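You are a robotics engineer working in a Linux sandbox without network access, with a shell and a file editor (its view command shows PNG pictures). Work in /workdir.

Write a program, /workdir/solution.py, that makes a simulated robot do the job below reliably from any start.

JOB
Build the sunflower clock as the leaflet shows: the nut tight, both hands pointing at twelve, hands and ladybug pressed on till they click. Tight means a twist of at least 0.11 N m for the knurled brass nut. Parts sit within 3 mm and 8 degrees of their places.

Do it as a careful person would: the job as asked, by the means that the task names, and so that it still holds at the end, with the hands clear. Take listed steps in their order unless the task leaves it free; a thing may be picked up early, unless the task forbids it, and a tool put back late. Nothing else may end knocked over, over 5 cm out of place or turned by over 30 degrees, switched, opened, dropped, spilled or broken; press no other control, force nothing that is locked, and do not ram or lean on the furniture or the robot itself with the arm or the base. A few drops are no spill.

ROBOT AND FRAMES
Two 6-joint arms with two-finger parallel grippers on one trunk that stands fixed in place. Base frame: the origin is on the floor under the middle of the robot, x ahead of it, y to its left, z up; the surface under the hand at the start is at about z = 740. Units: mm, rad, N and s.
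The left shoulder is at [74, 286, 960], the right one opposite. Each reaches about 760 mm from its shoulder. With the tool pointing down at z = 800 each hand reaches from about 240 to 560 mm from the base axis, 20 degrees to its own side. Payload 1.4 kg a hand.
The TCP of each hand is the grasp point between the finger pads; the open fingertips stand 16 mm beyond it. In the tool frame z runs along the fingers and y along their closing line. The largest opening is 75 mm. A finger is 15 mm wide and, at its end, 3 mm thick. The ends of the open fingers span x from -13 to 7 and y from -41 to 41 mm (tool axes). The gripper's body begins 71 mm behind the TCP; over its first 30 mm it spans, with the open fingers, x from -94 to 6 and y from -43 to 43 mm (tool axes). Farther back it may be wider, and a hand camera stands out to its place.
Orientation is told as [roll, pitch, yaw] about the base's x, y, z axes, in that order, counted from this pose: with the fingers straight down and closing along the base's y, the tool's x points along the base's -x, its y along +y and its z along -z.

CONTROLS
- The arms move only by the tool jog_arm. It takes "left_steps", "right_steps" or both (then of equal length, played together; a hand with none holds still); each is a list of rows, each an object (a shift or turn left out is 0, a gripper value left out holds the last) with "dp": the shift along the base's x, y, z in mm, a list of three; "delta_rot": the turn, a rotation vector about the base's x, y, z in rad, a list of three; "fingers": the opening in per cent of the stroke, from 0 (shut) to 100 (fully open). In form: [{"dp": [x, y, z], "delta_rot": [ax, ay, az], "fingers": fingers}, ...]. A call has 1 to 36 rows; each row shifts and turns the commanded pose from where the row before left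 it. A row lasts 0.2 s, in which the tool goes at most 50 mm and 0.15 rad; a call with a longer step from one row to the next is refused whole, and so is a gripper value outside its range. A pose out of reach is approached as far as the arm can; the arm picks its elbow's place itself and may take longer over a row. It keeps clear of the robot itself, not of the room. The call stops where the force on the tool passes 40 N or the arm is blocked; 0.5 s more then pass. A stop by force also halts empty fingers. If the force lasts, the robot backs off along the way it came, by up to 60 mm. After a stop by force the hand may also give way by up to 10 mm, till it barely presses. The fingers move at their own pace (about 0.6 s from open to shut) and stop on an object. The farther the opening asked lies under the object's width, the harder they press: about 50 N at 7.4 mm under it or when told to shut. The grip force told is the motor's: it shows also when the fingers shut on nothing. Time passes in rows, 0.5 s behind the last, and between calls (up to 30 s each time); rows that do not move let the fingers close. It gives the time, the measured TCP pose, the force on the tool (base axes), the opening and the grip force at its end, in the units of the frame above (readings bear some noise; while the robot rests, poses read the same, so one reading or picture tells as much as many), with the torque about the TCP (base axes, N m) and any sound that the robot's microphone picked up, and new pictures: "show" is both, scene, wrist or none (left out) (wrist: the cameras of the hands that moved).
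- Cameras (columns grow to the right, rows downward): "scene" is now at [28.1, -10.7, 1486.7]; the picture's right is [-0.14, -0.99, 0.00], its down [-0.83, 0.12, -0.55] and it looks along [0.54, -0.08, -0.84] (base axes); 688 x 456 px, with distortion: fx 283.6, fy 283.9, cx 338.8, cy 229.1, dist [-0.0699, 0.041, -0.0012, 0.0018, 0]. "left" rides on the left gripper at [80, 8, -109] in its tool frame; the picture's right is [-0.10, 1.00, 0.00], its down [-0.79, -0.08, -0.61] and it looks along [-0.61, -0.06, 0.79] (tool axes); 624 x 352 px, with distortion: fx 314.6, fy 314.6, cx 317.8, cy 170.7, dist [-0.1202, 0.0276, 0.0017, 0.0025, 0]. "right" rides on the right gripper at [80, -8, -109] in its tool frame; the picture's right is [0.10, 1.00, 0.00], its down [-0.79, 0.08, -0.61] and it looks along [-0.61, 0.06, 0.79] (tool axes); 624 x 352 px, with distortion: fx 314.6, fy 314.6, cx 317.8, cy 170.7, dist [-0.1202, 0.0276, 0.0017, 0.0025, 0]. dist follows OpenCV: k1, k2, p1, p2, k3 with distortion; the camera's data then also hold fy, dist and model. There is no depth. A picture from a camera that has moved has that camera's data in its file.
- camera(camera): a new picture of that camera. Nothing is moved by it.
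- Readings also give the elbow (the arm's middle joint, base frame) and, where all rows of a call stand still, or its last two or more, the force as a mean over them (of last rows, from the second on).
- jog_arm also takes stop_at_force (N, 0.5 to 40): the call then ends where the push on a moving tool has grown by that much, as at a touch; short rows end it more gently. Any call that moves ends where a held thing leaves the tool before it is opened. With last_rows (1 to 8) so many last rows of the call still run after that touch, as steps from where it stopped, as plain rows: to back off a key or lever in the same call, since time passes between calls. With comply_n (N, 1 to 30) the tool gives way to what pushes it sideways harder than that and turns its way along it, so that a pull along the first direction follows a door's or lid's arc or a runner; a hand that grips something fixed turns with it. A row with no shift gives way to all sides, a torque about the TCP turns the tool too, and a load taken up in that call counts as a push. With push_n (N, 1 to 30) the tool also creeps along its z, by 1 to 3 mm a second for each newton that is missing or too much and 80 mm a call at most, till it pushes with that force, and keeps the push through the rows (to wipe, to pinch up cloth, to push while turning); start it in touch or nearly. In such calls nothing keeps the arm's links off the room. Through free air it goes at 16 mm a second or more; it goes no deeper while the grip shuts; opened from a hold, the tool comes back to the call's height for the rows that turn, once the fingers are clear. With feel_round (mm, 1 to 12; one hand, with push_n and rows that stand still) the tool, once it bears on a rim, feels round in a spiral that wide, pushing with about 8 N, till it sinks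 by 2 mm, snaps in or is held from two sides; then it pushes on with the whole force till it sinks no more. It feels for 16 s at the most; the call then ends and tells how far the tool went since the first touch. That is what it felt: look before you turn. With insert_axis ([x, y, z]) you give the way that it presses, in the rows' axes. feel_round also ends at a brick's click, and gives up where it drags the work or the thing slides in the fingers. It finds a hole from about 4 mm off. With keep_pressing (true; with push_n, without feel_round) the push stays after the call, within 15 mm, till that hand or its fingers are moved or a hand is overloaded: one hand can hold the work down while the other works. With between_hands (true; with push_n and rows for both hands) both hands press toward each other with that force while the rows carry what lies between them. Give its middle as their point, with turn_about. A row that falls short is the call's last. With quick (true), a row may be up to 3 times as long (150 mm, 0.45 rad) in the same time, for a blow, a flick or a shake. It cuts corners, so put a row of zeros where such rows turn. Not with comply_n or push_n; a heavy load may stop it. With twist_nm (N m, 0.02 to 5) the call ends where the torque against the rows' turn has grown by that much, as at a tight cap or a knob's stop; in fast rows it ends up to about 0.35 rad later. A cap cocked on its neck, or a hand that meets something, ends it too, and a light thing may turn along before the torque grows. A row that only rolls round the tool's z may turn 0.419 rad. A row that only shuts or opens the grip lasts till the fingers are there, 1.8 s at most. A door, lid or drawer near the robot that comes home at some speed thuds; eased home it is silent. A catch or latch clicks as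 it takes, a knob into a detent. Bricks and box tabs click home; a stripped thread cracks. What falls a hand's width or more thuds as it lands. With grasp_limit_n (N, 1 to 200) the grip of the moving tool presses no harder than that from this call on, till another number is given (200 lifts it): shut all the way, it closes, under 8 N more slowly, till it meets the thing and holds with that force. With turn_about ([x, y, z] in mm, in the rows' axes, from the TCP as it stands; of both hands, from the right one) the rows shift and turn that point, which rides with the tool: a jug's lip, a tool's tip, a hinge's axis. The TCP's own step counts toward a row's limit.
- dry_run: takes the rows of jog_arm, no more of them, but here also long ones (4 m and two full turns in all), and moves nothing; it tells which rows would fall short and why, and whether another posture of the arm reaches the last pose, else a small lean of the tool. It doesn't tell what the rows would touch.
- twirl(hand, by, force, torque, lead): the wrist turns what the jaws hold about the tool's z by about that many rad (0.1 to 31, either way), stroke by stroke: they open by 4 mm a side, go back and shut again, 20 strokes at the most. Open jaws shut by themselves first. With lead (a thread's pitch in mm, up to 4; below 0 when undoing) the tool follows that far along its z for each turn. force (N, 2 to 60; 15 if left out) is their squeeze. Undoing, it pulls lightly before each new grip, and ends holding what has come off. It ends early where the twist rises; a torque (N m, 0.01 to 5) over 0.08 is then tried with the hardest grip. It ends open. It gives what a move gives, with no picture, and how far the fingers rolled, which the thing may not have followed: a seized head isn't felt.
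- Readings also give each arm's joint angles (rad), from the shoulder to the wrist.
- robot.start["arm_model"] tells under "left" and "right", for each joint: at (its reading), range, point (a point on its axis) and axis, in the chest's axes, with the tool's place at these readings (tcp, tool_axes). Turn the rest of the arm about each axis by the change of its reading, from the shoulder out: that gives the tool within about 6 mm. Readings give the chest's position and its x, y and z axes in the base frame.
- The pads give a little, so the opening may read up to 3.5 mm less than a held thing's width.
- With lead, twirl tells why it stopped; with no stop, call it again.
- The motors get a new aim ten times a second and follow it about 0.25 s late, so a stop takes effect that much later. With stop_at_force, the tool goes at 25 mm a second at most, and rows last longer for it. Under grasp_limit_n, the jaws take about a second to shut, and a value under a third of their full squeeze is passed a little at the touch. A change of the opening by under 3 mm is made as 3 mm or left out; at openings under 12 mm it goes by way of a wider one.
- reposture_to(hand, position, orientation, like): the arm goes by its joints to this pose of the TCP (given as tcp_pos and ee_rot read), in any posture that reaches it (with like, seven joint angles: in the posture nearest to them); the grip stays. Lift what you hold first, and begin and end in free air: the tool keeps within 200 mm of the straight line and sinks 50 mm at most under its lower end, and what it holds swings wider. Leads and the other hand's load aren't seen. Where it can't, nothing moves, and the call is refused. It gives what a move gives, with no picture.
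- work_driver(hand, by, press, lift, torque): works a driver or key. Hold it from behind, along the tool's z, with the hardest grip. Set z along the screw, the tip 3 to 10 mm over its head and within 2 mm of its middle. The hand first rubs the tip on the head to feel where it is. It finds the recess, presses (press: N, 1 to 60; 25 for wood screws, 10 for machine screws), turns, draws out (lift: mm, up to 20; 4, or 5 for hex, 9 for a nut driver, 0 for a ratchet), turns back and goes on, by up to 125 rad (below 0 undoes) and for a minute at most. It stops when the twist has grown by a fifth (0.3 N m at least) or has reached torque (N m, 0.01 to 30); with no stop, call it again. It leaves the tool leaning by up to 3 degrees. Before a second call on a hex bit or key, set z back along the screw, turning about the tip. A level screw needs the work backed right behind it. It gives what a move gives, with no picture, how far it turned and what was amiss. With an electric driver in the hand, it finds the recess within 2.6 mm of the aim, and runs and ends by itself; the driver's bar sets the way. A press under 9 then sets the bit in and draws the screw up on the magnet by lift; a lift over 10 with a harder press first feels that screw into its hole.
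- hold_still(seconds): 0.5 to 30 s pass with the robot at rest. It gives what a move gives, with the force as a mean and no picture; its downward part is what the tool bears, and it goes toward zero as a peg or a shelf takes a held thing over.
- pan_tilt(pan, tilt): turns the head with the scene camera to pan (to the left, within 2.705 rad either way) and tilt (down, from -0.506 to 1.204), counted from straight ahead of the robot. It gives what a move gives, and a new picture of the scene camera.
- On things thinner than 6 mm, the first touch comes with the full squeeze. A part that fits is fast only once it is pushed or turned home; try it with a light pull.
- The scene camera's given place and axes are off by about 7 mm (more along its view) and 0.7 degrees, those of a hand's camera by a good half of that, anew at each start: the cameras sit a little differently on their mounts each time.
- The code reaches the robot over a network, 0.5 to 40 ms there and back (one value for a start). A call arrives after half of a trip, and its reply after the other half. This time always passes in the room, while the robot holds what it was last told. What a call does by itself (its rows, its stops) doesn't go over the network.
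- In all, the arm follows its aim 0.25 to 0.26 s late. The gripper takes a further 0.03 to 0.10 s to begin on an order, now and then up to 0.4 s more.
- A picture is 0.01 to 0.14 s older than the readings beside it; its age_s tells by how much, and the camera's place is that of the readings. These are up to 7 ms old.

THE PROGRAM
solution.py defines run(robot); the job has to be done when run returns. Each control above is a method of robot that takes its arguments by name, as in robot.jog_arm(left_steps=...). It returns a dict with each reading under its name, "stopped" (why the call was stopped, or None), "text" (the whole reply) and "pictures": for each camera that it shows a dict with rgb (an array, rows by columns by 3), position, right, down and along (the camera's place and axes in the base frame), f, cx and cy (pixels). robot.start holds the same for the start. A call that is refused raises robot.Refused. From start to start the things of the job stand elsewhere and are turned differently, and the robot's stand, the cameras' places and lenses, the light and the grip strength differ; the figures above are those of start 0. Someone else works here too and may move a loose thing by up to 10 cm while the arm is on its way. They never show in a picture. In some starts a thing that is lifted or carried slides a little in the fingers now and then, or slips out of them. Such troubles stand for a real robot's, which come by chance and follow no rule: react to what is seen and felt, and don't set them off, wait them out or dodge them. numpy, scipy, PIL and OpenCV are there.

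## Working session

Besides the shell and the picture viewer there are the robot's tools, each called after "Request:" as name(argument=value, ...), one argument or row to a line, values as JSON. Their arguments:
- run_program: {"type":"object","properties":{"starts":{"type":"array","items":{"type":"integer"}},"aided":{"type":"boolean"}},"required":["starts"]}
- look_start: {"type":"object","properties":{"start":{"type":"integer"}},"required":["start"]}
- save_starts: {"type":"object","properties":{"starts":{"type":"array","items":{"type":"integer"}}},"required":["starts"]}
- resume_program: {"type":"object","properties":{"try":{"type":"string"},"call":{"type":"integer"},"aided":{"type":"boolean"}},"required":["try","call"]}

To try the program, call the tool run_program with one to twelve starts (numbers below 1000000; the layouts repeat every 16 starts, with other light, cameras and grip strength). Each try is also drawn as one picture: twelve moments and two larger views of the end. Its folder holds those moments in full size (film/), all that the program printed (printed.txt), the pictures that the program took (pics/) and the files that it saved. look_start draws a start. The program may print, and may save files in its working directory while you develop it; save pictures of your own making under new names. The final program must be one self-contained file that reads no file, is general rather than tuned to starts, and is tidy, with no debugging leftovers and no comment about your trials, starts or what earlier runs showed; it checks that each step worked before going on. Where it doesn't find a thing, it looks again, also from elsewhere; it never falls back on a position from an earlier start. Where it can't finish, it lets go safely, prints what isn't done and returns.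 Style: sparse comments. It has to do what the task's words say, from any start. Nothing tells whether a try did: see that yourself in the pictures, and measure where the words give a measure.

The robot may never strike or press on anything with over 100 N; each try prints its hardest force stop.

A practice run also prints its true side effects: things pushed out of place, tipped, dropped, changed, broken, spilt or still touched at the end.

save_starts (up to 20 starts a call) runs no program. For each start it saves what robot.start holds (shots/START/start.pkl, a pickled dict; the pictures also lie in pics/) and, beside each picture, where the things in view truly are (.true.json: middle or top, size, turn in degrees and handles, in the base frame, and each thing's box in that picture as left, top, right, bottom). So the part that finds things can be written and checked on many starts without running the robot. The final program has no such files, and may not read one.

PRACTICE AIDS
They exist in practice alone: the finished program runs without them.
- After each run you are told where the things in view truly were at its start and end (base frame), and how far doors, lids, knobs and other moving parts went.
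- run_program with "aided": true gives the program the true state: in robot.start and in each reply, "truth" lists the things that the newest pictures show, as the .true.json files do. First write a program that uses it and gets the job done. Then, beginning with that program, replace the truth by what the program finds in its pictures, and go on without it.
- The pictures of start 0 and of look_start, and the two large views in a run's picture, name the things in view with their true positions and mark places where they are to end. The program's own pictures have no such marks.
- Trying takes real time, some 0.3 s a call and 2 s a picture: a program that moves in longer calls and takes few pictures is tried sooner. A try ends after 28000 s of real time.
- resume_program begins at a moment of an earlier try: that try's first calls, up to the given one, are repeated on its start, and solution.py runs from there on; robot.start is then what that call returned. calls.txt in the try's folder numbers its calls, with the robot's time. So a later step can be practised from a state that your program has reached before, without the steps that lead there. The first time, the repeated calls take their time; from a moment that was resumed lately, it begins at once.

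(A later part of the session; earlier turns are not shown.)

```bash
cd /workdir; cat src/40_kin.py src/45_arm.py; cat dev/rec.py; cat dev/v.py
```

```text
# ---------------------------------------------------------------- the arms

JOINTS = [0, 1, 3, 4, 5, 6]


def about(axis, a):
    c, s = math.cos(a), math.sin(a)
    return np.array([[[1, 0, 0], [0, c, -s], [0, s, c]], [[c, 0, s], [0, 1, 0], [-s, 0, c]],
                     [[c, -s, 0], [s, c, 0], [0, 0, 1]]][axis])


class Chain:
    """Kinematics in closed form: a turret, three parallel pitch joints, a yaw joint and a roll joint."""

    def __init__(self, model, chest):
        # The left arm counts its turret, yaw and roll the other way round.
        sign, middle = np.array([1, 0, 0, 0, 1, 1]) * (model["axis"][0][2] - 1) + 1, np.eye(6)[4] * math.pi / 2
        q, *stops = (np.c_[model["at"], model["range"]][JOINTS].T - middle) * sign + middle
        self.low, self.high = np.sort(stops, axis=0)
        P, roll = np.array(model["point"])[JOINTS] + chest, unit(np.array(model["axis"][-1]))
        self.base = P[0] * [1, 1, 0]
        wrist = P[5] + roll * (roll @ (P[4] - P[5]))
        plane = (np.vstack([P[1:4], wrist]) - self.base) @ about(2, q[0])
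        spots = plane[:, 2] + 1j * plane[:, 0]
        self.shoulder = spots[0]
        self.links = np.diff(spots) * np.exp(-1j * np.cumsum(q[1:4]))
        self.tool = np.eye(4)
        axes = Rotation.from_matrix(np.array(model["tool_axes"]).T).as_matrix()
        self.tool = inv(self.fk(q)) @ pose(np.array(model["tcp"]) + chest, axes)
        self.flange = inv(self.tool)

    def fk(self, q):
        w = self.shoulder + self.links @ np.exp(1j * np.cumsum(q[1:4]))
        turret = about(2, q[0])
        R = turret @ about(1, q[1] + q[2] + q[3]) @ about(0, q[4] - math.pi / 2) @ about(2, q[5])
        return pose(self.base + turret @ [w.imag, 0, w.real], R) @ self.tool

    def ik(self, T):
        """The joints for T; beyond reach, those of the stretched arm."""
        W = T @ self.flange
        x, y, z = W[:3, 3] - self.base
        turret = math.atan2(y, x)
        R = about(2, -turret) @ W[:3, :3]
        pitch = math.atan2(R[0, 2], R[2, 2]) % (2 * math.pi)
        upper, fore, hand = self.links
        d = z + 1j * math.hypot(x, y) - self.shoulder - hand * cmath.exp(1j * pitch)
        cosine = (abs(d) ** 2 - abs(upper) ** 2 - abs(fore) ** 2) / (2 * abs(upper) * abs(fore))
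        elbow = math.acos(min(1.0, max(-1.0, cosine))) - cmath.phase(fore / upper)
        lift = cmath.phase(d / (upper + fore * cmath.exp(1j * elbow)))
        yaw = math.pi / 2 - math.asin(min(1.0, max(-1.0, R[1, 2])))
        return np.array([turret, lift, elbow, pitch - lift - elbow, yaw, math.atan2(R[1, 0], R[1, 1])])

    def slack(self, q):
        """How far q is from the joints' stops and from the stretched arm."""
        return min((q - self.low).min(), (self.high - q).min(), (q[2] - 0.45) / 3)


LEVER = np.array([420.0, 420.0, 300.0, 240.0, 170.0, 60.0])


def tool_pose(reply, side):
    return pose(reply[side + "_tcp_pos"], Rotation.from_euler("xyz", reply[side + "_ee_rot"]).as_matrix() @ DOWN)


class Arm:
    """Poses are true ones; q is what the motors read, and lead how far their aim runs ahead of that."""

    def __init__(self, robot, side):
        self.robot, self.side = robot, side
        self.chain = Chain(robot.start["arm_model"][side], np.array(robot.start["chest position"]))
        self.offset, self.lead, self.way = np.zeros(6), np.zeros(6), np.zeros(6)
        self.friction = np.array([4.0, 13.0, 4.0, 3.0, 4.0, 4.0]) * 1e-3
        self.play, self.lag = 0.003, 0.0
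        self.q = self.chain.ik(tool_pose(robot.start, side))
        self.take(robot.start)
        self.mount = self.find_mount(robot.start["pictures"][side])

    def find_mount(self, pic):
        view = View(pic)
        given = inv(view.T) @ tool_pose(self.reply, self.side)
        hand = [(gripper(self.side, round(self.width, 1)), np.eye(4))]
        found = fit(view, hand, given, [6, 4, 6, 0.005, 0.005, 0.005], reaches=(30, 25, 15, 10, 8, 5, 3, 2))
        return inv(found.T if found.good(0.4, 60) else given)

    def take(self, reply):
        q = self.chain.ik(tool_pose(reply, self.side))
        self.lag = float(np.clip(self.lag + (q[0] - self.q[0]) / self.play, -1, 1))
        self.reply, self.q, self.width = reply, q, reply[self.side + "_width"]
        self.force = np.array(reply.get(self.side + "_mean force", reply[self.side + "_contact_force"]))

    @property
    def joints(self):
        return self.q + self.offset - np.eye(6)[0] * self.play * self.lag

    @property
    def T(self):
        return self.chain.fk(self.joints)

    def slack(self, T):
        return self.chain.slack(self.chain.ik(T) - self.offset)

    def view(self):
        view = View(self.reply["pictures"][self.side], self.T @ self.mount)
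        view.hand = [(gripper(self.side, round(self.width, 1)), inv(self.mount))]
        return view

    def look(self):
        self.jog([{}], show=True)
        return self.view()

    def jog(self, rows, show=False, **options):
        self.take(self.robot.jog_arm(**{self.side + "_steps": rows}, show="wrist" if show else "none", **options))
        return self.reply

    def follow(self, path, opening=None, show=False, free=True, **options):
        """Runs through true joint angles, a row each, leading every joint by its friction."""
        q0, way0, here = self.q, self.way, self.joints
        steps = np.diff(np.vstack([here, path]), axis=0)
        aim = start = self.chain.fk(q0 + self.lead)
        rows, way, lag = [], np.zeros(6), self.lag
        for k, goal in enumerate(path):
            ahead = steps[k:k + 3].sum(0) if k else steps[:3].sum(0)
            total = np.abs(steps.sum(0)) * LEVER
            way = np.where((np.abs(ahead) * LEVER > 0.3) | ((way == 0) & (total > 0.3)), np.sign(ahead), way)
            lag = way[0] or lag
            wanted = goal - self.offset + np.eye(6)[0] * self.play * lag
            T = self.chain.fk(np.clip(wanted + way * self.friction, self.chain.low, self.chain.high))
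            n = math.ceil(max(norm(T[:3, 3] - aim[:3, 3]) / 49, norm(rotvec(T[:3, :3] @ aim[:3, :3].T)) / 0.148, 1))
            for left in range(n, 0, -1):
                dp = ((T[:3, 3] - aim[:3, 3]) / left).round(1)
                turn = (rotvec(T[:3, :3] @ aim[:3, :3].T) / left).round(4)
                aim = pose(aim[:3, 3] + dp, rot(turn) @ aim[:3, :3])
                rows.append({"dp": dp.tolist(), "delta_rot": turn.tolist()})
        if opening is not None:
            rows[0]["fingers"] = min(100.0, opening / 0.75)
        rows += [{}] * show
        for k in range(0, len(rows), 36):
            if self.jog(rows[k:k + 36], show and k + 36 >= len(rows), **options)["stopped"]:
                self.lead, self.way = np.zeros(6), np.zeros(6)
                return False
        self.lead = self.chain.ik(aim) - self.q
        moved = (self.q - q0) * way > 0.002
        if free:
            clear = moved & (way * way0 < 0) & ((self.q - q0) * way > 2 * self.friction)
            self.friction += 0.15 * clear * np.clip((wanted - self.q) * way, -0.01, 0.01)
            self.friction = np.clip(self.friction, 0.001, 0.06)
            most = 1.5 * self.friction + 0.003
            self.lead = np.where(moved, way * self.friction, np.clip(self.lead, -most, most))
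        self.way = np.where(moved, way, 0)
        return True

    def line(self, T, step=25.0, **options):
        """Straight to the pose T."""
        A = self.T
        shift, turn = T[:3, 3] - A[:3, 3], rotvec(T[:3, :3] @ A[:3, :3].T)
        n = math.ceil(max(norm(shift) / step, norm(turn) / 0.1, 1))
        shares = np.r_[np.arange(1, n) / n, 1 - 0.3 / n, 1]
        return self.follow([self.chain.ik(pose(A[:3, 3] + shift * s, rot(turn * s) @ A[:3, :3])) for s in shares], **options)

    def swing(self, T, **options):
        """To the pose T by way of the joints, without sinking under the straight line."""
        A, a, b = self.T, self.joints, self.chain.ik(T)
        n = math.ceil(max(np.abs(b - a).max() / 0.13, abs(b[0] - a[0] - b[5] + a[5]) / 0.13,
                          (np.abs(b - a) * LEVER)[[0, 2]].max() / 42, norm(T[:3, 3] - A[:3, 3]) / 40, 1))
        path = []
        for s in np.r_[np.arange(1, n) / n, 1 - 0.3 / n, 1]:
            q = a + (b - a) * s
            P = self.chain.fk(q)
            P[2, 3] = A[2, 3] + (T[2, 3] - A[2, 3]) * s
            level = self.chain.ik(P)
            path.append(level if self.chain.slack(level - self.offset) > 0 else q)
        return self.follow(path, **options)

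    def grip(self, opening, show=False, **options):
        return self.jog([{"fingers": min(100.0, opening / 0.75)}] + [{}] * 2, show, **options)


def stance(p, yaw, pitch=0.0, roll=0.0):
    return pose(p, about(2, yaw) @ about(1, pitch) @ about(0, roll) @ DOWN)
import pickle,time,cv2,numpy as np
class Rec:
    def __init__(s,r):
        s._r=r;s.start=r.start;s.Refused=r.Refused;s.f=open('log.pkl','wb');s.tag='';s.n=0;s.extra=None;s.save('start',{},r.start)
    def save(s,name,kw,o):
        o=dict(o);o['pictures']={k:{**p,'rgb':cv2.imencode('.png',p['rgb'],[16,1])[1]} for k,p in o.get('pictures',{}).items()}
        pickle.dump((s.n,s.tag,name,kw,o),s.f);s.f.flush()
    def note(s,what,x): pickle.dump((s.n,s.tag,'note',what,x),s.f)
    def __getattr__(s,name):
        fn=getattr(s._r,name)
        def call(**kw):
            o=fn(**kw);s.n+=1;s.save(name,kw,o);return o
        return call
def load(path):
    out=[]
    with open(path+'/log.pkl','rb') as f:
        while 1:
            try: out.append(pickle.load(f))
            except EOFError: return out
def unpack(o):
    return {**o,'pictures':{k:{**p,'rgb':cv2.imdecode(p['rgb'],1)} for k,p in o['pictures'].items()}}
import glob,pickle,json,sys,os
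for f in sorted(glob.glob('/workdir/src/[0-9]*.py')): exec(compile(open(f).read(),f,'exec'))
np.set_printoptions(precision=2,suppress=True,linewidth=170)
def draw(view,things,others=(),sc=2,im=None,col=(255,0,255)):
    if im is None: im=cv2.resize(view.raw[:,:,::-1],None,fx=sc,fy=sc,interpolation=cv2.INTER_CUBIC)
    for i,(s,T) in enumerate(things):
        rest=[t for j,t in enumerate(things) if j!=i]+list(others)
        idx=outline(view,s,T,rest)[0]
        for u in view.pixels(apply(T,s.points[idx])):
            cv2.circle(im,tuple((((u+.5)*sc-.5)*16).astype(int)),14,col,-1,cv2.LINE_AA,4)
    return im
def tile(ims,cols,out,flip=True):
    ims=[cv2.rotate(i,1) if flip else i for i in ims]
    h=max(i.shape[0] for i in ims);w=max(i.shape[1] for i in ims)
    ims=[cv2.copyMakeBorder(i,0,h-i.shape[0],0,w-i.shape[1],0) for i in ims]
    while len(ims)%cols: ims.append(np.zeros_like(ims[0]))
    cv2.imwrite('/workdir/view/'+out,np.vstack([np.hstack(ims[k:k+cols]) for k in range(0,len(ims),cols)]))
def toolT(o,h): return pose(o[h+'_tcp_pos'],Rotation.from_euler('xyz',o[h+'_ee_rot']).as_matrix()@DOWN)
def topview(view,z,x0,x1,y0,y1,ppm=6,F=np.eye(4)):
    xs=np.arange(x0,x1,1/ppm);ys=np.arange(y1,y0,-1/ppm)
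    P=np.stack(np.broadcast_arrays(xs[None],ys[:,None],z),-1)
    uv=view.project(apply(F,P)).astype(np.float32)
    im=cv2.remap(view.raw[:,:,::-1],uv[...,0],uv[...,1],cv2.INTER_CUBIC)
    for x in range(int(np.ceil(x0/10))*10,int(x1),10):
        cv2.line(im,(int((x-x0)*ppm),0),(int((x-x0)*ppm),im.shape[0]),(255,255,0) if x else (255,0,255),1); cv2.putText(im,str(x),(int((x-x0)*ppm)+1,12),0,.4,(255,0,0),1)
    for y in range(int(np.ceil(y0/10))*10,int(y1),10):
        cv2.line(im,(0,int((y1-y)*ppm)),(im.shape[1],int((y1-y)*ppm)),(255,255,0) if y else (255,0,255),1); cv2.putText(im,str(y),(1,int((y1-y)*ppm)-2),0,.4,(255,0,0),1)
    return im
def bundle(fn,p,free,views,Ts,sig=None,others=None,reaches=(8,5,3,2,2),shared=None,psig=3.0,step=2.0,verbose=True):
    """Ts: object pose in each camera. shared: None -> each pose free; else one common correction (sigma list)."""
    p=dict(p);p0=dict(p);Ts=[T.copy() for T in Ts];T0=[T.copy() for T in Ts]
    mk=lambda q:(lambda r:Shape(*r,step=step) if isinstance(r,tuple) else Shape(r,step=step))(fn(q))
    sig=np.array([20,20,20,.1,.1,.1] if sig is None else sig)
    n=len(views);nf=len(free)
    for reach in reaches:
        S=mk(p);D=[]
        for k in free:
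            q=dict(p);q[k]+=0.02;S2=mk(q);e=S.edge
            D.append((S2.a[e]+(S2.b-S2.a)[e]*S.t-S.points)/0.02)
        rows=[]
        N=nf+6*n+6
        for i,(v,T) in enumerate(zip(views,Ts)):
            idx,nr,inn,out,w=outline(v,S,T,others[i] if others else [])
            if len(idx)<4: continue
            P=S.points[idx];uv=v.pixels(apply(T,P));off,st=edges_near(v,uv,nr,inn,out,reach)
            here=(uv*nr).sum(1);J=np.zeros((len(P),N))
            for j in range(nf): J[:,j]=((v.pixels(apply(T,P+.01*D[j][idx]))*nr).sum(1)-here)/.01
            for j,d in enumerate(np.diag([1e-2]*3+[1e-4]*3)):
                J[:,nf+6*i+j]=J[:,N-6+j]=((v.pixels(apply(T@twist(d),P))*nr).sum(1)-here)/d.sum()
            rows.append((J,off,w*st))
        J,r,w0=(np.concatenate(x) for x in zip(*rows))
        firm=np.r_[np.full(nf,1/psig**2),np.tile(1/sig**2,n),1/np.array(shared if shared is not None else [1e-6]*6)**2]
        cur=np.r_[[p[k]-p0[k] for k in free],np.concatenate([untwist(inv(a)@b) for a,b in zip(T0,Ts)]),np.zeros(6)]
        x=np.zeros(N)
        for sc in np.maximum(.5,reach*np.array([.6,.4,.25,.2,.2])):
            m=r-J@x;w=w0/(1+(m/sc)**2)**2/max(1,sc)**2
            H=J.T@(J*w[:,None])+np.diag(firm)
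            x=np.linalg.solve(H,J.T@(w*r)-firm*cur)
        for j,k in enumerate(free): p[k]+=x[j]
        Ts=[T@twist(x[nf+6*i:nf+6*i+6]+x[-6:]) for i,T in enumerate(Ts)]
        T0=[T@twist(x[-6:]) for T in T0]
    m=r-J@x;sd=np.sqrt(np.diag(np.linalg.inv(H)))
    if verbose:
        print('inliers %.2f rms %.2f'%((w0*(abs(m)<1)).sum()/w0.sum(),np.sqrt(np.average(m[abs(m)<1]**2,weights=w0[abs(m)<1]))))
        print('  '.join('%s=%.2f(%.2f)'%(k,p[k],sd[j]) for j,k in enumerate(free)))
    return p,Ts,mk(p)
def bundle2(fn,p,free,views,Ts,group,keys,sig,reaches=(8,5,3,2,2),psig=3.0,step=2.0,others=None,freef=False):
    """fn(p,key)->solids. Ts: pose per group (camera frame)."""
    p=dict(p);p0=dict(p);Ts=[T.copy() for T in Ts];T0=[T.copy() for T in Ts]
    mk=lambda q,key:(lambda r:Shape(*r,step=step) if isinstance(r,tuple) else Shape(r,step=step))(fn(q,key))
    sig=np.array(sig,float);n=len(Ts);nf=len(free);N=nf+6*n+1
    for reach in reaches:
        SS={}
        for key in set(keys):
            S=mk(p,key);D=[]
            for k in free:
                q=dict(p);q[k]+=0.02;S2=mk(q,key);e=S.edge
                D.append((S2.a[e]+(S2.b-S2.a)[e]*S.t-S.points)/0.02)
            SS[key]=S,D
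        rows=[]
        for m,(v,i,key) in enumerate(zip(views,group,keys)):
            S,D=SS[key];T=Ts[i]
            idx,nr,inn,out,w=outline(v,S,T,others[m] if others else [])
            if len(idx)<4: continue
            P=S.points[idx];uv=v.pixels(apply(T,P));off,st=edges_near(v,uv,nr,inn,out,reach)
            here=(uv*nr).sum(1);J=np.zeros((len(P),N))
            for j in range(nf): J[:,j]=((v.pixels(apply(T,P+.01*D[j][idx]))*nr).sum(1)-here)/.01
            for j,d in enumerate(np.diag([1e-2]*3+[1e-4]*3)):
                J[:,nf+6*i+j]=((v.pixels(apply(T@twist(d),P))*nr).sum(1)-here)/d.sum()
            J[:,-1]=((uv-v.K[:2,2])*nr).sum(1)
            rows.append((J,off,w*st))
        J,r,w0=(np.concatenate(x) for x in zip(*rows))
        firm=np.r_[np.full(nf,1/psig**2),np.tile(1/sig**2,n),1 if freef else 1e16]
        cur=np.r_[[p[k]-p0[k] for k in free],np.concatenate([untwist(inv(a)@b) for a,b in zip(T0,Ts)]),0]
        x=np.zeros(N)
        for sc in np.maximum(.5,reach*np.array([.6,.4,.25,.2,.2])):
            m=r-J@x;w=w0/(1+(m/sc)**2)**2/max(1,sc)**2
            H=J.T@(J*w[:,None])+np.diag(firm)
            x=np.linalg.solve(H,J.T@(w*r)-firm*cur)
        for j,k in enumerate(free): p[k]+=x[j]
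        Ts=[T@twist(x[nf+6*i:nf+6*i+6]) for i,T in enumerate(Ts)]
        for v in views: v.K[0,0]*=1+x[-1];v.K[1,1]*=1+x[-1]
    m=r-J@x;sd=np.sqrt(np.diag(np.linalg.inv(H)))
    print('inliers %.2f rms %.2f'%((w0*(abs(m)<1)).sum()/w0.sum(),np.sqrt(np.average(m[abs(m)<1]**2,weights=w0[abs(m)<1]))),'f',views[0].K[0,0],sd[-1]*314)
    print(', '.join('%s=%.2f(%.2f)'%(k,p[k],sd[j]) for j,k in enumerate(free)))
    return p,Ts,{k:mk(p,k) for k in set(keys)}
def mount(h):
    s=1 if h=='left' else -1
    R=np.array([[-.097*s,-.788,-.608],[.9953,-.077*s,-.0595*s],[0,-.611,.7917]]);u,_,vt=np.linalg.svd(R)
    return pose([80,8*s,-109],u@vt)
DEG=np.array([1,1,1,57.3,57.3,57.3])
def calib_mount(start,h):
    v=View(start['pictures'][h]);S=gripper(h,75.0)
    f=fit(v,[(S,np.eye(4))],inv(mount(h)),[6,4,6,.005,.005,.005],[],reaches=(30,25,15,10,8,5,3,2))
    return inv(f.T)
def getview(o,h,M):
    v=View(o['pictures'][h],toolT(o,h)@M);v.hand=[(gripper(h,round(o[h+'_width'],1)),inv(M))];v.o=o;v.side=h
    return v
def plot(series,title='',size=(520,400)):
    im=np.full((size[1],size[0],3),255,np.uint8)
    X=np.concatenate([np.ravel(s[0]) for s in series]);Y=np.concatenate([np.ravel(s[1]) for s in series])
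    x0,x1,y0,y1=X.min(),X.max()+1e-9,Y.min(),Y.max()+1e-9
    px=lambda x,y:(int(55+(x-x0)/(x1-x0)*(size[0]-65)),int(size[1]-25-(y-y0)/(y1-y0)*(size[1]-45)))
    def ticks(a,b):
        s=10**np.floor(np.log10((b-a)/3));s*=1 if (b-a)/s<9 else 2 if (b-a)/s<18 else 5
        return np.arange(np.ceil(a/s),b/s)*s
    for x in ticks(x0,x1): cv2.line(im,px(x,y0),px(x,y1),(220,220,220));cv2.putText(im,'%.3g'%x,(px(x,y0)[0]-12,size[1]-8),0,.38,(0,0,0))
    for y in ticks(y0,y1): cv2.line(im,px(x0,y),px(x1,y),(220,220,220));cv2.putText(im,'%.3g'%y,(2,px(x0,y)[1]+4),0,.38,(0,0,0))
    for s,c in zip(series,[(200,0,0),(0,0,220),(0,150,0),(0,0,0),(200,0,200),(0,160,200)]*5):
        P=[px(x,y) for x,y in zip(*s[:2])]
        if len(s)<3: cv2.polylines(im,[np.array(P)],False,c,1,cv2.LINE_AA)
        for q in P: cv2.circle(im,q,2,c,-1)
    cv2.putText(im,title,(60,14),0,.5,(0,0,0));return im
```

```bash
cd /workdir; cat dev/t12.py dev/t6.py dev/t8.py dev/t10.py dev/e1.py; ls runs 2>/dev/null; ls -d */
```

```text
exec(open('/workdir/dev/v.py').read())
sys.path.insert(0,'dev');import rec
L3=rec.load('runs/010_start4');start=rec.unpack(L3[0][4])
M={h:calib_mount(start,h) for h in SIDE}
C={h:Chain(start['arm_model'][h],np.array(start['chest position'])) for h in SIDE}
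X=pickle.load(open('dev/cal4.pkl','rb'));FB=flat(426,-45.3,740,np.radians(2));FIX=FB@inv(FB@flat(X[0],X[1],0,X[2]))
_,log=pickle.load(open('runs/004_start4/log.pkl','rb'));_,log2=pickle.load(open('runs/005_start4/log.pkl','rb'))
log3=[(t,rec.unpack(o)) for n,t,name,kw,o in L3[1:] if o['pictures']]
def VC(l,tag):
    vs=[getview(o,list(o['pictures'])[0],M[list(o['pictures'])[0]]) for t,o in l if t==tag and o['pictures']]
    for v in vs:
        k=3 if v.side=='right' else 17;c=C[v.side]
        v.T=FIX@c.fk(c.ik(toolT(v.o,v.side))+X[k:k+6])@twist(X[k+6:k+12])@M[v.side]
    return vs
def zoom(v,P,r=45,sc=5,things=(),ry=None):
    ry=ry or r
    im=draw(v,things,v.hand,sc=sc);c=v.project(np.array(P,float)).astype(int);b=r*sc+400*sc
    im=cv2.copyMakeBorder(im,b,b,b,b,0);return im[b+sc*(c[1]-ry):b+sc*(c[1]+ry),b+sc*(c[0]-r):b+sc*(c[0]+r)]
if sys.argv[1]=='z':
    for t,o in log3:
        if t=='pin': print({k:v for k,v in o.items() if k not in('pictures','truth','text') and not k.startswith('left')})
    ims=[zoom(v,[440,-216,778],75,3) for v in VC(log3,'mov')[:4]]
    ims+=[zoom(v,[545,-105,750],37,6) for v in VC(log3,'bug')[:4]]
    ims+=[zoom(v,apply(FB,[-170,0,22]),37,6) for v in VC(log3,'pin')[:4]]
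    tile(ims,4,'a.png')
    tile([v.raw[:,:,::-1] for v in VC(log3,'dial')[::2]+VC(log3,'rack')[:8:2]+VC(log3,'leaflet')[1:]],3,'b.png')
__name__='x';exec(open('/workdir/dev/t5.py').read())
def petal(col,L):
    def fn(p,k=0):
        half=np.array([[p['x0'],p['y0']]]+[[p['x%d'%i],p['y%d'%i]] for i in range(1,6)]+[[p['x0']+L,p['y6']]])
        o=np.vstack([half*[1,-1],half[::-1]])
        return [(col,prism(o,0,p['h'],p['b']))],[(col,ring(rect(-p['sl'],p['sl'],-p['sw'],p['sw']),p['h']),'hole')]
    return fn
def run(fn,p,free,views,F,sig=[20,20,4,.02,.02,.1],out='a.png',crop=70,first=(20,14,10,8,5,3,2),psig=2,sel=None):
    r=fn(p);S=Shape(*r) if isinstance(r,tuple) else Shape(r);vs=[];Ts=[]
    for v in views:
        f=fit(v,[(S,np.eye(4))],inv(v.T)@F,[10,10,4,.02,.02,.05],v.hand,reaches=first)
        print('%.2f %d'%(f.share,f.count),untwist(inv(F)@v.T@f.T)*DEG)
        if f.good(.3,20): vs.append(v);Ts.append(f.T)
    for it in range(2):
        p,Ts,SS=bundle2(fn,p,free,vs,Ts,list(range(len(Ts))),[0]*len(Ts),sig,others=[v.hand for v in vs],reaches=(5,3,2,2),psig=psig,step=1.0)
    ims=[]
    for v,T in zip(vs,Ts):
        print(untwist(inv(F)@v.T@T)*DEG)
        im=draw(v,[(SS[0],T)],v.hand,sc=3);c=v.pixels(apply(T,SS[0].corners.mean(0))).astype(int)
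        im=cv2.copyMakeBorder(im,900,900,900,900,0);ims.append(im[900+3*(c[1]-crop):900+3*(c[1]+crop),900+3*(c[0]-crop):900+3*(c[0]+crop)])
    tile(ims[:6] if sel is None else [ims[i] for i in sel],max(1,1400//(6*crop)),out)
    return p
if sys.argv[1]=='petal':
    p=dict(x0=-11.5,y0=8,x1=5,y1=11.5,x2=16,y2=15.5,x3=25,y3=16.5,x4=36,y4=13,x5=46,y5=7,y6=1.5,h=14,b=1,sl=7.3,sw=3.3)
    run(petal('yellow',66.3),p,list(p),V(log2,'petal'),flat(364,215,740,np.radians(22))@flat(-21.5,0,0),sel=[0,2,4,6,8,10])
    p=dict(x0=-10,y0=8,x1=5,y1=11,x2=18,y2=16.5,x3=29,y3=18,x4=41,y4=13.5,x5=50,y5=7.5,y6=1.5,h=14,b=1,sl=4.3,sw=4.3)
    run(petal('leaf',68.3),p,list(p),V(log,'leaf'),flat(266,-247,740,np.radians(80))@flat(-24,0,0),out='b.png')
exec(open('/workdir/dev/v.py').read())
sys.path.insert(0,'dev');from lib0 import Kin
start,log=pickle.load(open(sys.argv[1]+'/log.pkl','rb'))
def back(p):
    s=[('green',prism(circle(p['R'],48),0,p['h'],p['bev'])),
       ('green',prism(rect(-p['L'],-80,-p['sw'],p['sw']),0,p['h'],p['bev'])),
       ('green',prism(rect(-p['cx']-p['cw'],-p['cx']+p['cw'],-p['cl'],p['cl']),0,p['h'],p['bev']))]
    for k in range(12): s.append(('wood',prism(turned(rect(p['pr']-p['pl'],p['pr']+p['pl'],-p['pw'],p['pw']),k*math.pi/6),p['h'],p['h']+p['ph'],p['pb'])))
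    for sg in(1,-1): s.append(('wood',prism(rect(-p['cx']-p['lw'],-p['cx']+p['lw'],sg*p['ly']-p['lw'],sg*p['ly']+p['lw']),p['h'],p['h']+p['ph'],p['pb'])))
    return s
p=dict(R=86.2,h=15.5,bev=.6,L=183.5,sw=10.35,cx=145,cw=10.8,cl=29.3,pr=68,pl=7,pw=3.04,ph=10.7,pb=.6,lw=4.15,ly=19)
B=Shape(back(p));M=calib_mount(start,'right');k=Kin(start,'right')
F=flat(426,-45.3,740,np.radians(2));out=[];prev=None
np.set_printoptions(precision=1,formatter={'float':lambda x:'%5.1f'%x})
for tag,o in log:
    if not o['pictures']: continue
    if 'right_tcp_pos' not in o:
        Tr=View(o['pictures']['right']).T@inv(mount('right'));o={**last,**o};o['right_tcp_pos']=Tr[:3,3]
    last=o
    v=getview(o,'right',M)
    f=fit(v,[(B,np.eye(4))],inv(v.T)@F if prev is None else inv(v.T)@prev,[20,20,20,.1,.1,.1],v.hand,reaches=(20,14,10,8,5,3,2,2) if prev is None else (8,5,3,2,2))
    prev=v.T@f.T
    Tt=F@inv(f.T)@inv(M)
    qr=np.array(o['right_joint angles'])[k.IDX]
    qt=k.ik(Tt[:3,3],Tt[:3,:3],qr)
    pc=k.fk(o['cmd'])[0]
    Rr=rot([0,0,.585]);P0=np.array([385,-70,815.])
    np.set_printoptions(formatter={'float':lambda x:'%6.2f'%x})
    print('%9s'%tag,'cmd',(pc-P0)@Rr,'true',(Tt[:3,3]-P0)@Rr,'read',(np.array(o['right_tcp_pos'])-P0)@Rr,'F',np.array(o.get('right_mean force',o['right_contact_force']))@Rr,np.round(1e3*(qr-log[0][1]['cmd'])).astype(int))
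exec(open('/workdir/dev/v.py').read())
p,data,M=pickle.load(open('dev/back.pkl','rb'))
start,log=pickle.load(open('runs/004_start4/log.pkl','rb'))
C={h:Chain(start['arm_model'][h],np.array(start['chest position'])) for h in SIDE}
print(C['right'].tool,C['right'].links,C['right'].shoulder,C['left'].tool,C['left'].links)
for t,o in log[:30:3]:
    T=toolT(o,'right');q=C['right'].ik(T);print(1e3*(q-np.array(o['right_joint angles'])[JOINTS]),abs(C['right'].fk(q)-T).max())
F=flat(426,-45.3,740,np.radians(2))
obs=[(h,C[h].ik(toolT(o,h)),T) for i,(o,h,T) in enumerate(data) if not 15<i<31]
def model(x,h,q):
    k=3+(0 if h=='right' else 14);c=C[h];w=c.fk(q)[:3,3]-c.base;r=np.hypot(w[0],w[1])
    e=r-20-264*np.sin(q[1]);sag=np.array([0,x[k+12]*(r-400)/400,x[k+13]*(e-250)/250,0,0,0])
    return c.fk(q+x[k:k+6]+sag)@twist(x[k+6:k+12])
for name,s2,s3 in(('offsets',[1e-6]*6,[1e-6]*2),('+tool',[1.5]*3+[.003]*3,[1e-6]*2),('+sag',[1.5]*3+[.003]*3,[.02]*2)):
    sig=np.r_[20,20,.1,np.tile(np.r_[[.03]*6,s2,s3],2)]
    def res(x):
        B=F@flat(x[0],x[1],0,x[2])
        return np.r_[np.concatenate([untwist(inv(B)@model(x,h,q)@M[h]@T)/[1.5,1.5,.7,.003,.003,.004] for h,q,T in obs]),x/sig]
    r=least_squares(res,np.zeros(31),x_scale=sig);e=r.fun[:-31].reshape(-1,6)*[1.5,1.5,.7,.003,.003,.004]*DEG
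    print(name,'rms',np.sqrt((e**2).mean(0)),'\n',r.x[:3],r.x[3:17]*np.r_[[1e3]*6,1,1,1,[1e3]*5],'\n',r.x[17:]*np.r_[[1e3]*6,1,1,1,[1e3]*5])
    if name=='+tool': pickle.dump(r.x,open('dev/cal4.pkl','wb'))

import sys;sys.path.insert(0,'/workdir/dev');from rec import Rec
np.set_printoptions(precision=2,suppress=True,linewidth=170)
def run(robot):
    robot=Rec(robot);L=Arm(robot,'left');A=Arm(robot,'right')
    L.swing(stance([200,520,950],0.9))
    def look(tgt,yaw,pitch,dist,tag,off=0.15,zmin=800):
        T=stance([0,0,0],yaw,pitch);a=np.arctan2(0.61,0.79)-off
        T[:3,3]=np.array(tgt)-T[:3,:3]@np.array([-np.sin(a),0,np.cos(a)])*dist-T[:3,:3]@A.mount[:3,3]
        if A.slack(T)<0.02 or T[2,3]<zmin: print('skip',tag,yaw,pitch,T[:3,3]);return
        robot.tag=''
        if A.T[2,3]<835 and norm(A.T[:3,3]-T[:3,3])>30: A.line(flat(0,0,840-A.T[2,3])@A.T)
        H=T.copy();H[2,3]=max(H[2,3],840);A.swing(H)
        robot.tag=tag;A.line(T,show=True);print(tag,untwist(inv(T)@A.T)*[1,1,1,1e3,1e3,1e3],A.friction*1e3)
    for yaw in(-1.0,-0.3,0.4,1.1):
        look([440,-216,785],yaw,-0.45,145,'mov',zmin=780)
        look([440,-216,785],yaw,-0.62,160,'mov',zmin=780)
    for yaw in(-1.2,-0.5,0.2,0.9):
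        look([545,-105,750],yaw,-0.45,150,'bug',zmin=765)
        look([545,-105,750],yaw,-0.2,140,'bug',zmin=765)
    for yaw in(-0.7,0.2,0.9):
        look([521,-382,765],yaw,-0.5,230,'dial',zmin=790)
        look([521,-382,765],yaw,-0.2,200,'dial',zmin=790)
    for yaw in(-1.9,-1.2,-0.4,0.4,1.2,1.75):
        look([315,-360,760],yaw,-0.35,170,'rack',zmin=785)
        look([315,-360,760],yaw,0,170,'rack',zmin=785)
    for yaw in(-0.6,0.3,1.2,2.0):
        look([256,-51,760],yaw,-0.4,150,'pin',zmin=780)
    for yaw in(0,0.6):
        look([440,-45,760],yaw,-0.45,170,'back',zmin=790)
    robot.tag='';A.swing(stance([480,-150,880],0.3,-0.6))
    robot.tag='leaflet'
    for p,pt in(([620,-130,830],-0.6),([640,-130,815],-0.5),([630,-100,800],-0.55)): A.line(stance(p,0.3,pt),show=True)
002_start1
003_start5
004_start4
005_start4
006_start4
007_start4
008_start4
009_start4
010_start4
dev/
pics/
runs/
shots/
src/
start0/
view/
```

View /workdir/start0/pics/000_scene.png

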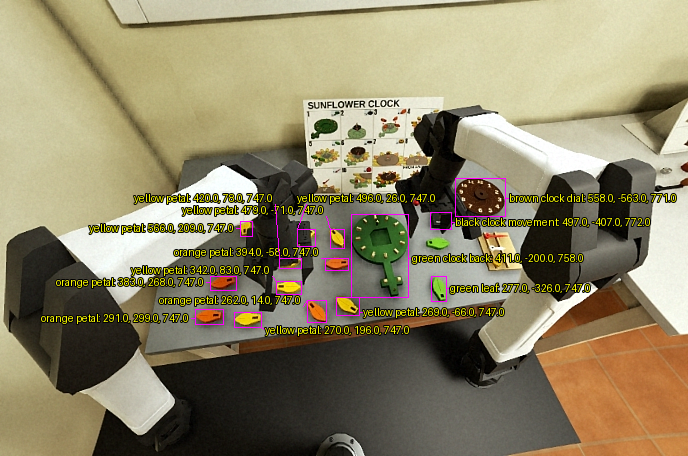

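```bash
cd /workdir; python dev/t12.py z | cut -c1-600; ls view
```

```text
{'stopped': None, 't': 128.1, 'right_tcp_pos': [247.7, -33.4, 802.0], 'right_ee_rot': [0.002, -0.398, -0.599], 'right_contact_force': [-0.3, -1.1, 1.6], 'right_moment': [0.01, 0.02, -0.01], 'right_width': 74.9, 'right_grip_force': 0.1, 'right_joint angles': [1.031, 0.424, 0.0, 2.046, 0.696, 1.969, 1.634], 'right_elbow': [126.1, -190.0, 1201.1], 'right hand out of reach, approached as far as the arm can': "row 3 (row 3: the arm would meet the robot's body; short by 8.0 mm and 0.0 rad)", "right joints allow a turn about the tool's z of": [0.349, -2.094], 'chest position': [0.1, -0.0, 960.0], 'ch
{'stopped': None, 't': 131.6, 'right_tcp_pos': [238.6, -44.5, 800.7], 'right_ee_rot': [-0.004, -0.4, 0.305], 'right_contact_force': [0.4, -0.1, 1.2], 'right_moment': [-0.05, 0.03, 0.01], 'right_width': 74.9, 'right_grip_force': 0.0, 'right_joint angles': [1.012, 0.258, 0.0, 2.313, 0.262, 1.829, 0.667], 'right_elbow': [105.9, -226.0, 1215.0], 'right hand out of reach, approached as far as the arm can': "row 3 (row 3: the arm would meet the robot's body; short by 8.0 mm and 0.0 rad)", "right joints allow a turn about the tool's z of": [1.047, -0.524], 'chest position': [0.1, -0.0, 960.0], 'chest
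{'stopped': None, 't': 135.5, 'right_tcp_pos': [241.7, -61.1, 788.7], 'right_ee_rot': [-0.003, -0.404, 1.204], 'right_contact_force': [-0.3, -0.7, -0.3], 'right_moment': [-0.01, 0.0, -0.01], 'right_width': 74.9, 'right_grip_force': 0.0, 'right_joint angles': [0.897, 0.236, 0.0, 2.424, 0.094, 1.456, -0.283], 'right_elbow': [111.1, -236.0, 1217.0], "right joints allow a turn about the tool's z of": [0.175, -0.349], 'chest position': [0.1, -0.0, 960.0], 'chest axes': [[1.0, 0.0, 0.0], [0.0, 1.0, 0.0], [0.0, 0.0, 1.0]], 'head pan, tilt': [0.192, 1.11]}
{'stopped': None, 't': 139.2, 'right_tcp_pos': [255.3, -70.6, 787.7], 'right_ee_rot': [0.002, -0.398, 1.997], 'right_contact_force': [-1.9, 0.5, 0.0], 'right_moment': [-0.01, 0.02, 0.0], 'right_width': 74.9, 'right_grip_force': 0.2, 'right_joint angles': [0.791, 0.321, 0.0, 2.279, 0.393, 1.201, -1.176], 'right_elbow': [133.0, -226.1, 1209.9], "right joints allow a turn about the tool's z of": [3.491, -0.175], 'chest position': [0.1, -0.0, 960.0], 'chest axes': [[1.0, 0.0, 0.0], [0.0, 1.0, 0.0], [0.0, 0.0, 1.0]], 'head pan, tilt': [0.192, 1.11]}
a.png
b.png
m0.png
m1.png
m2.png
m3.png
```

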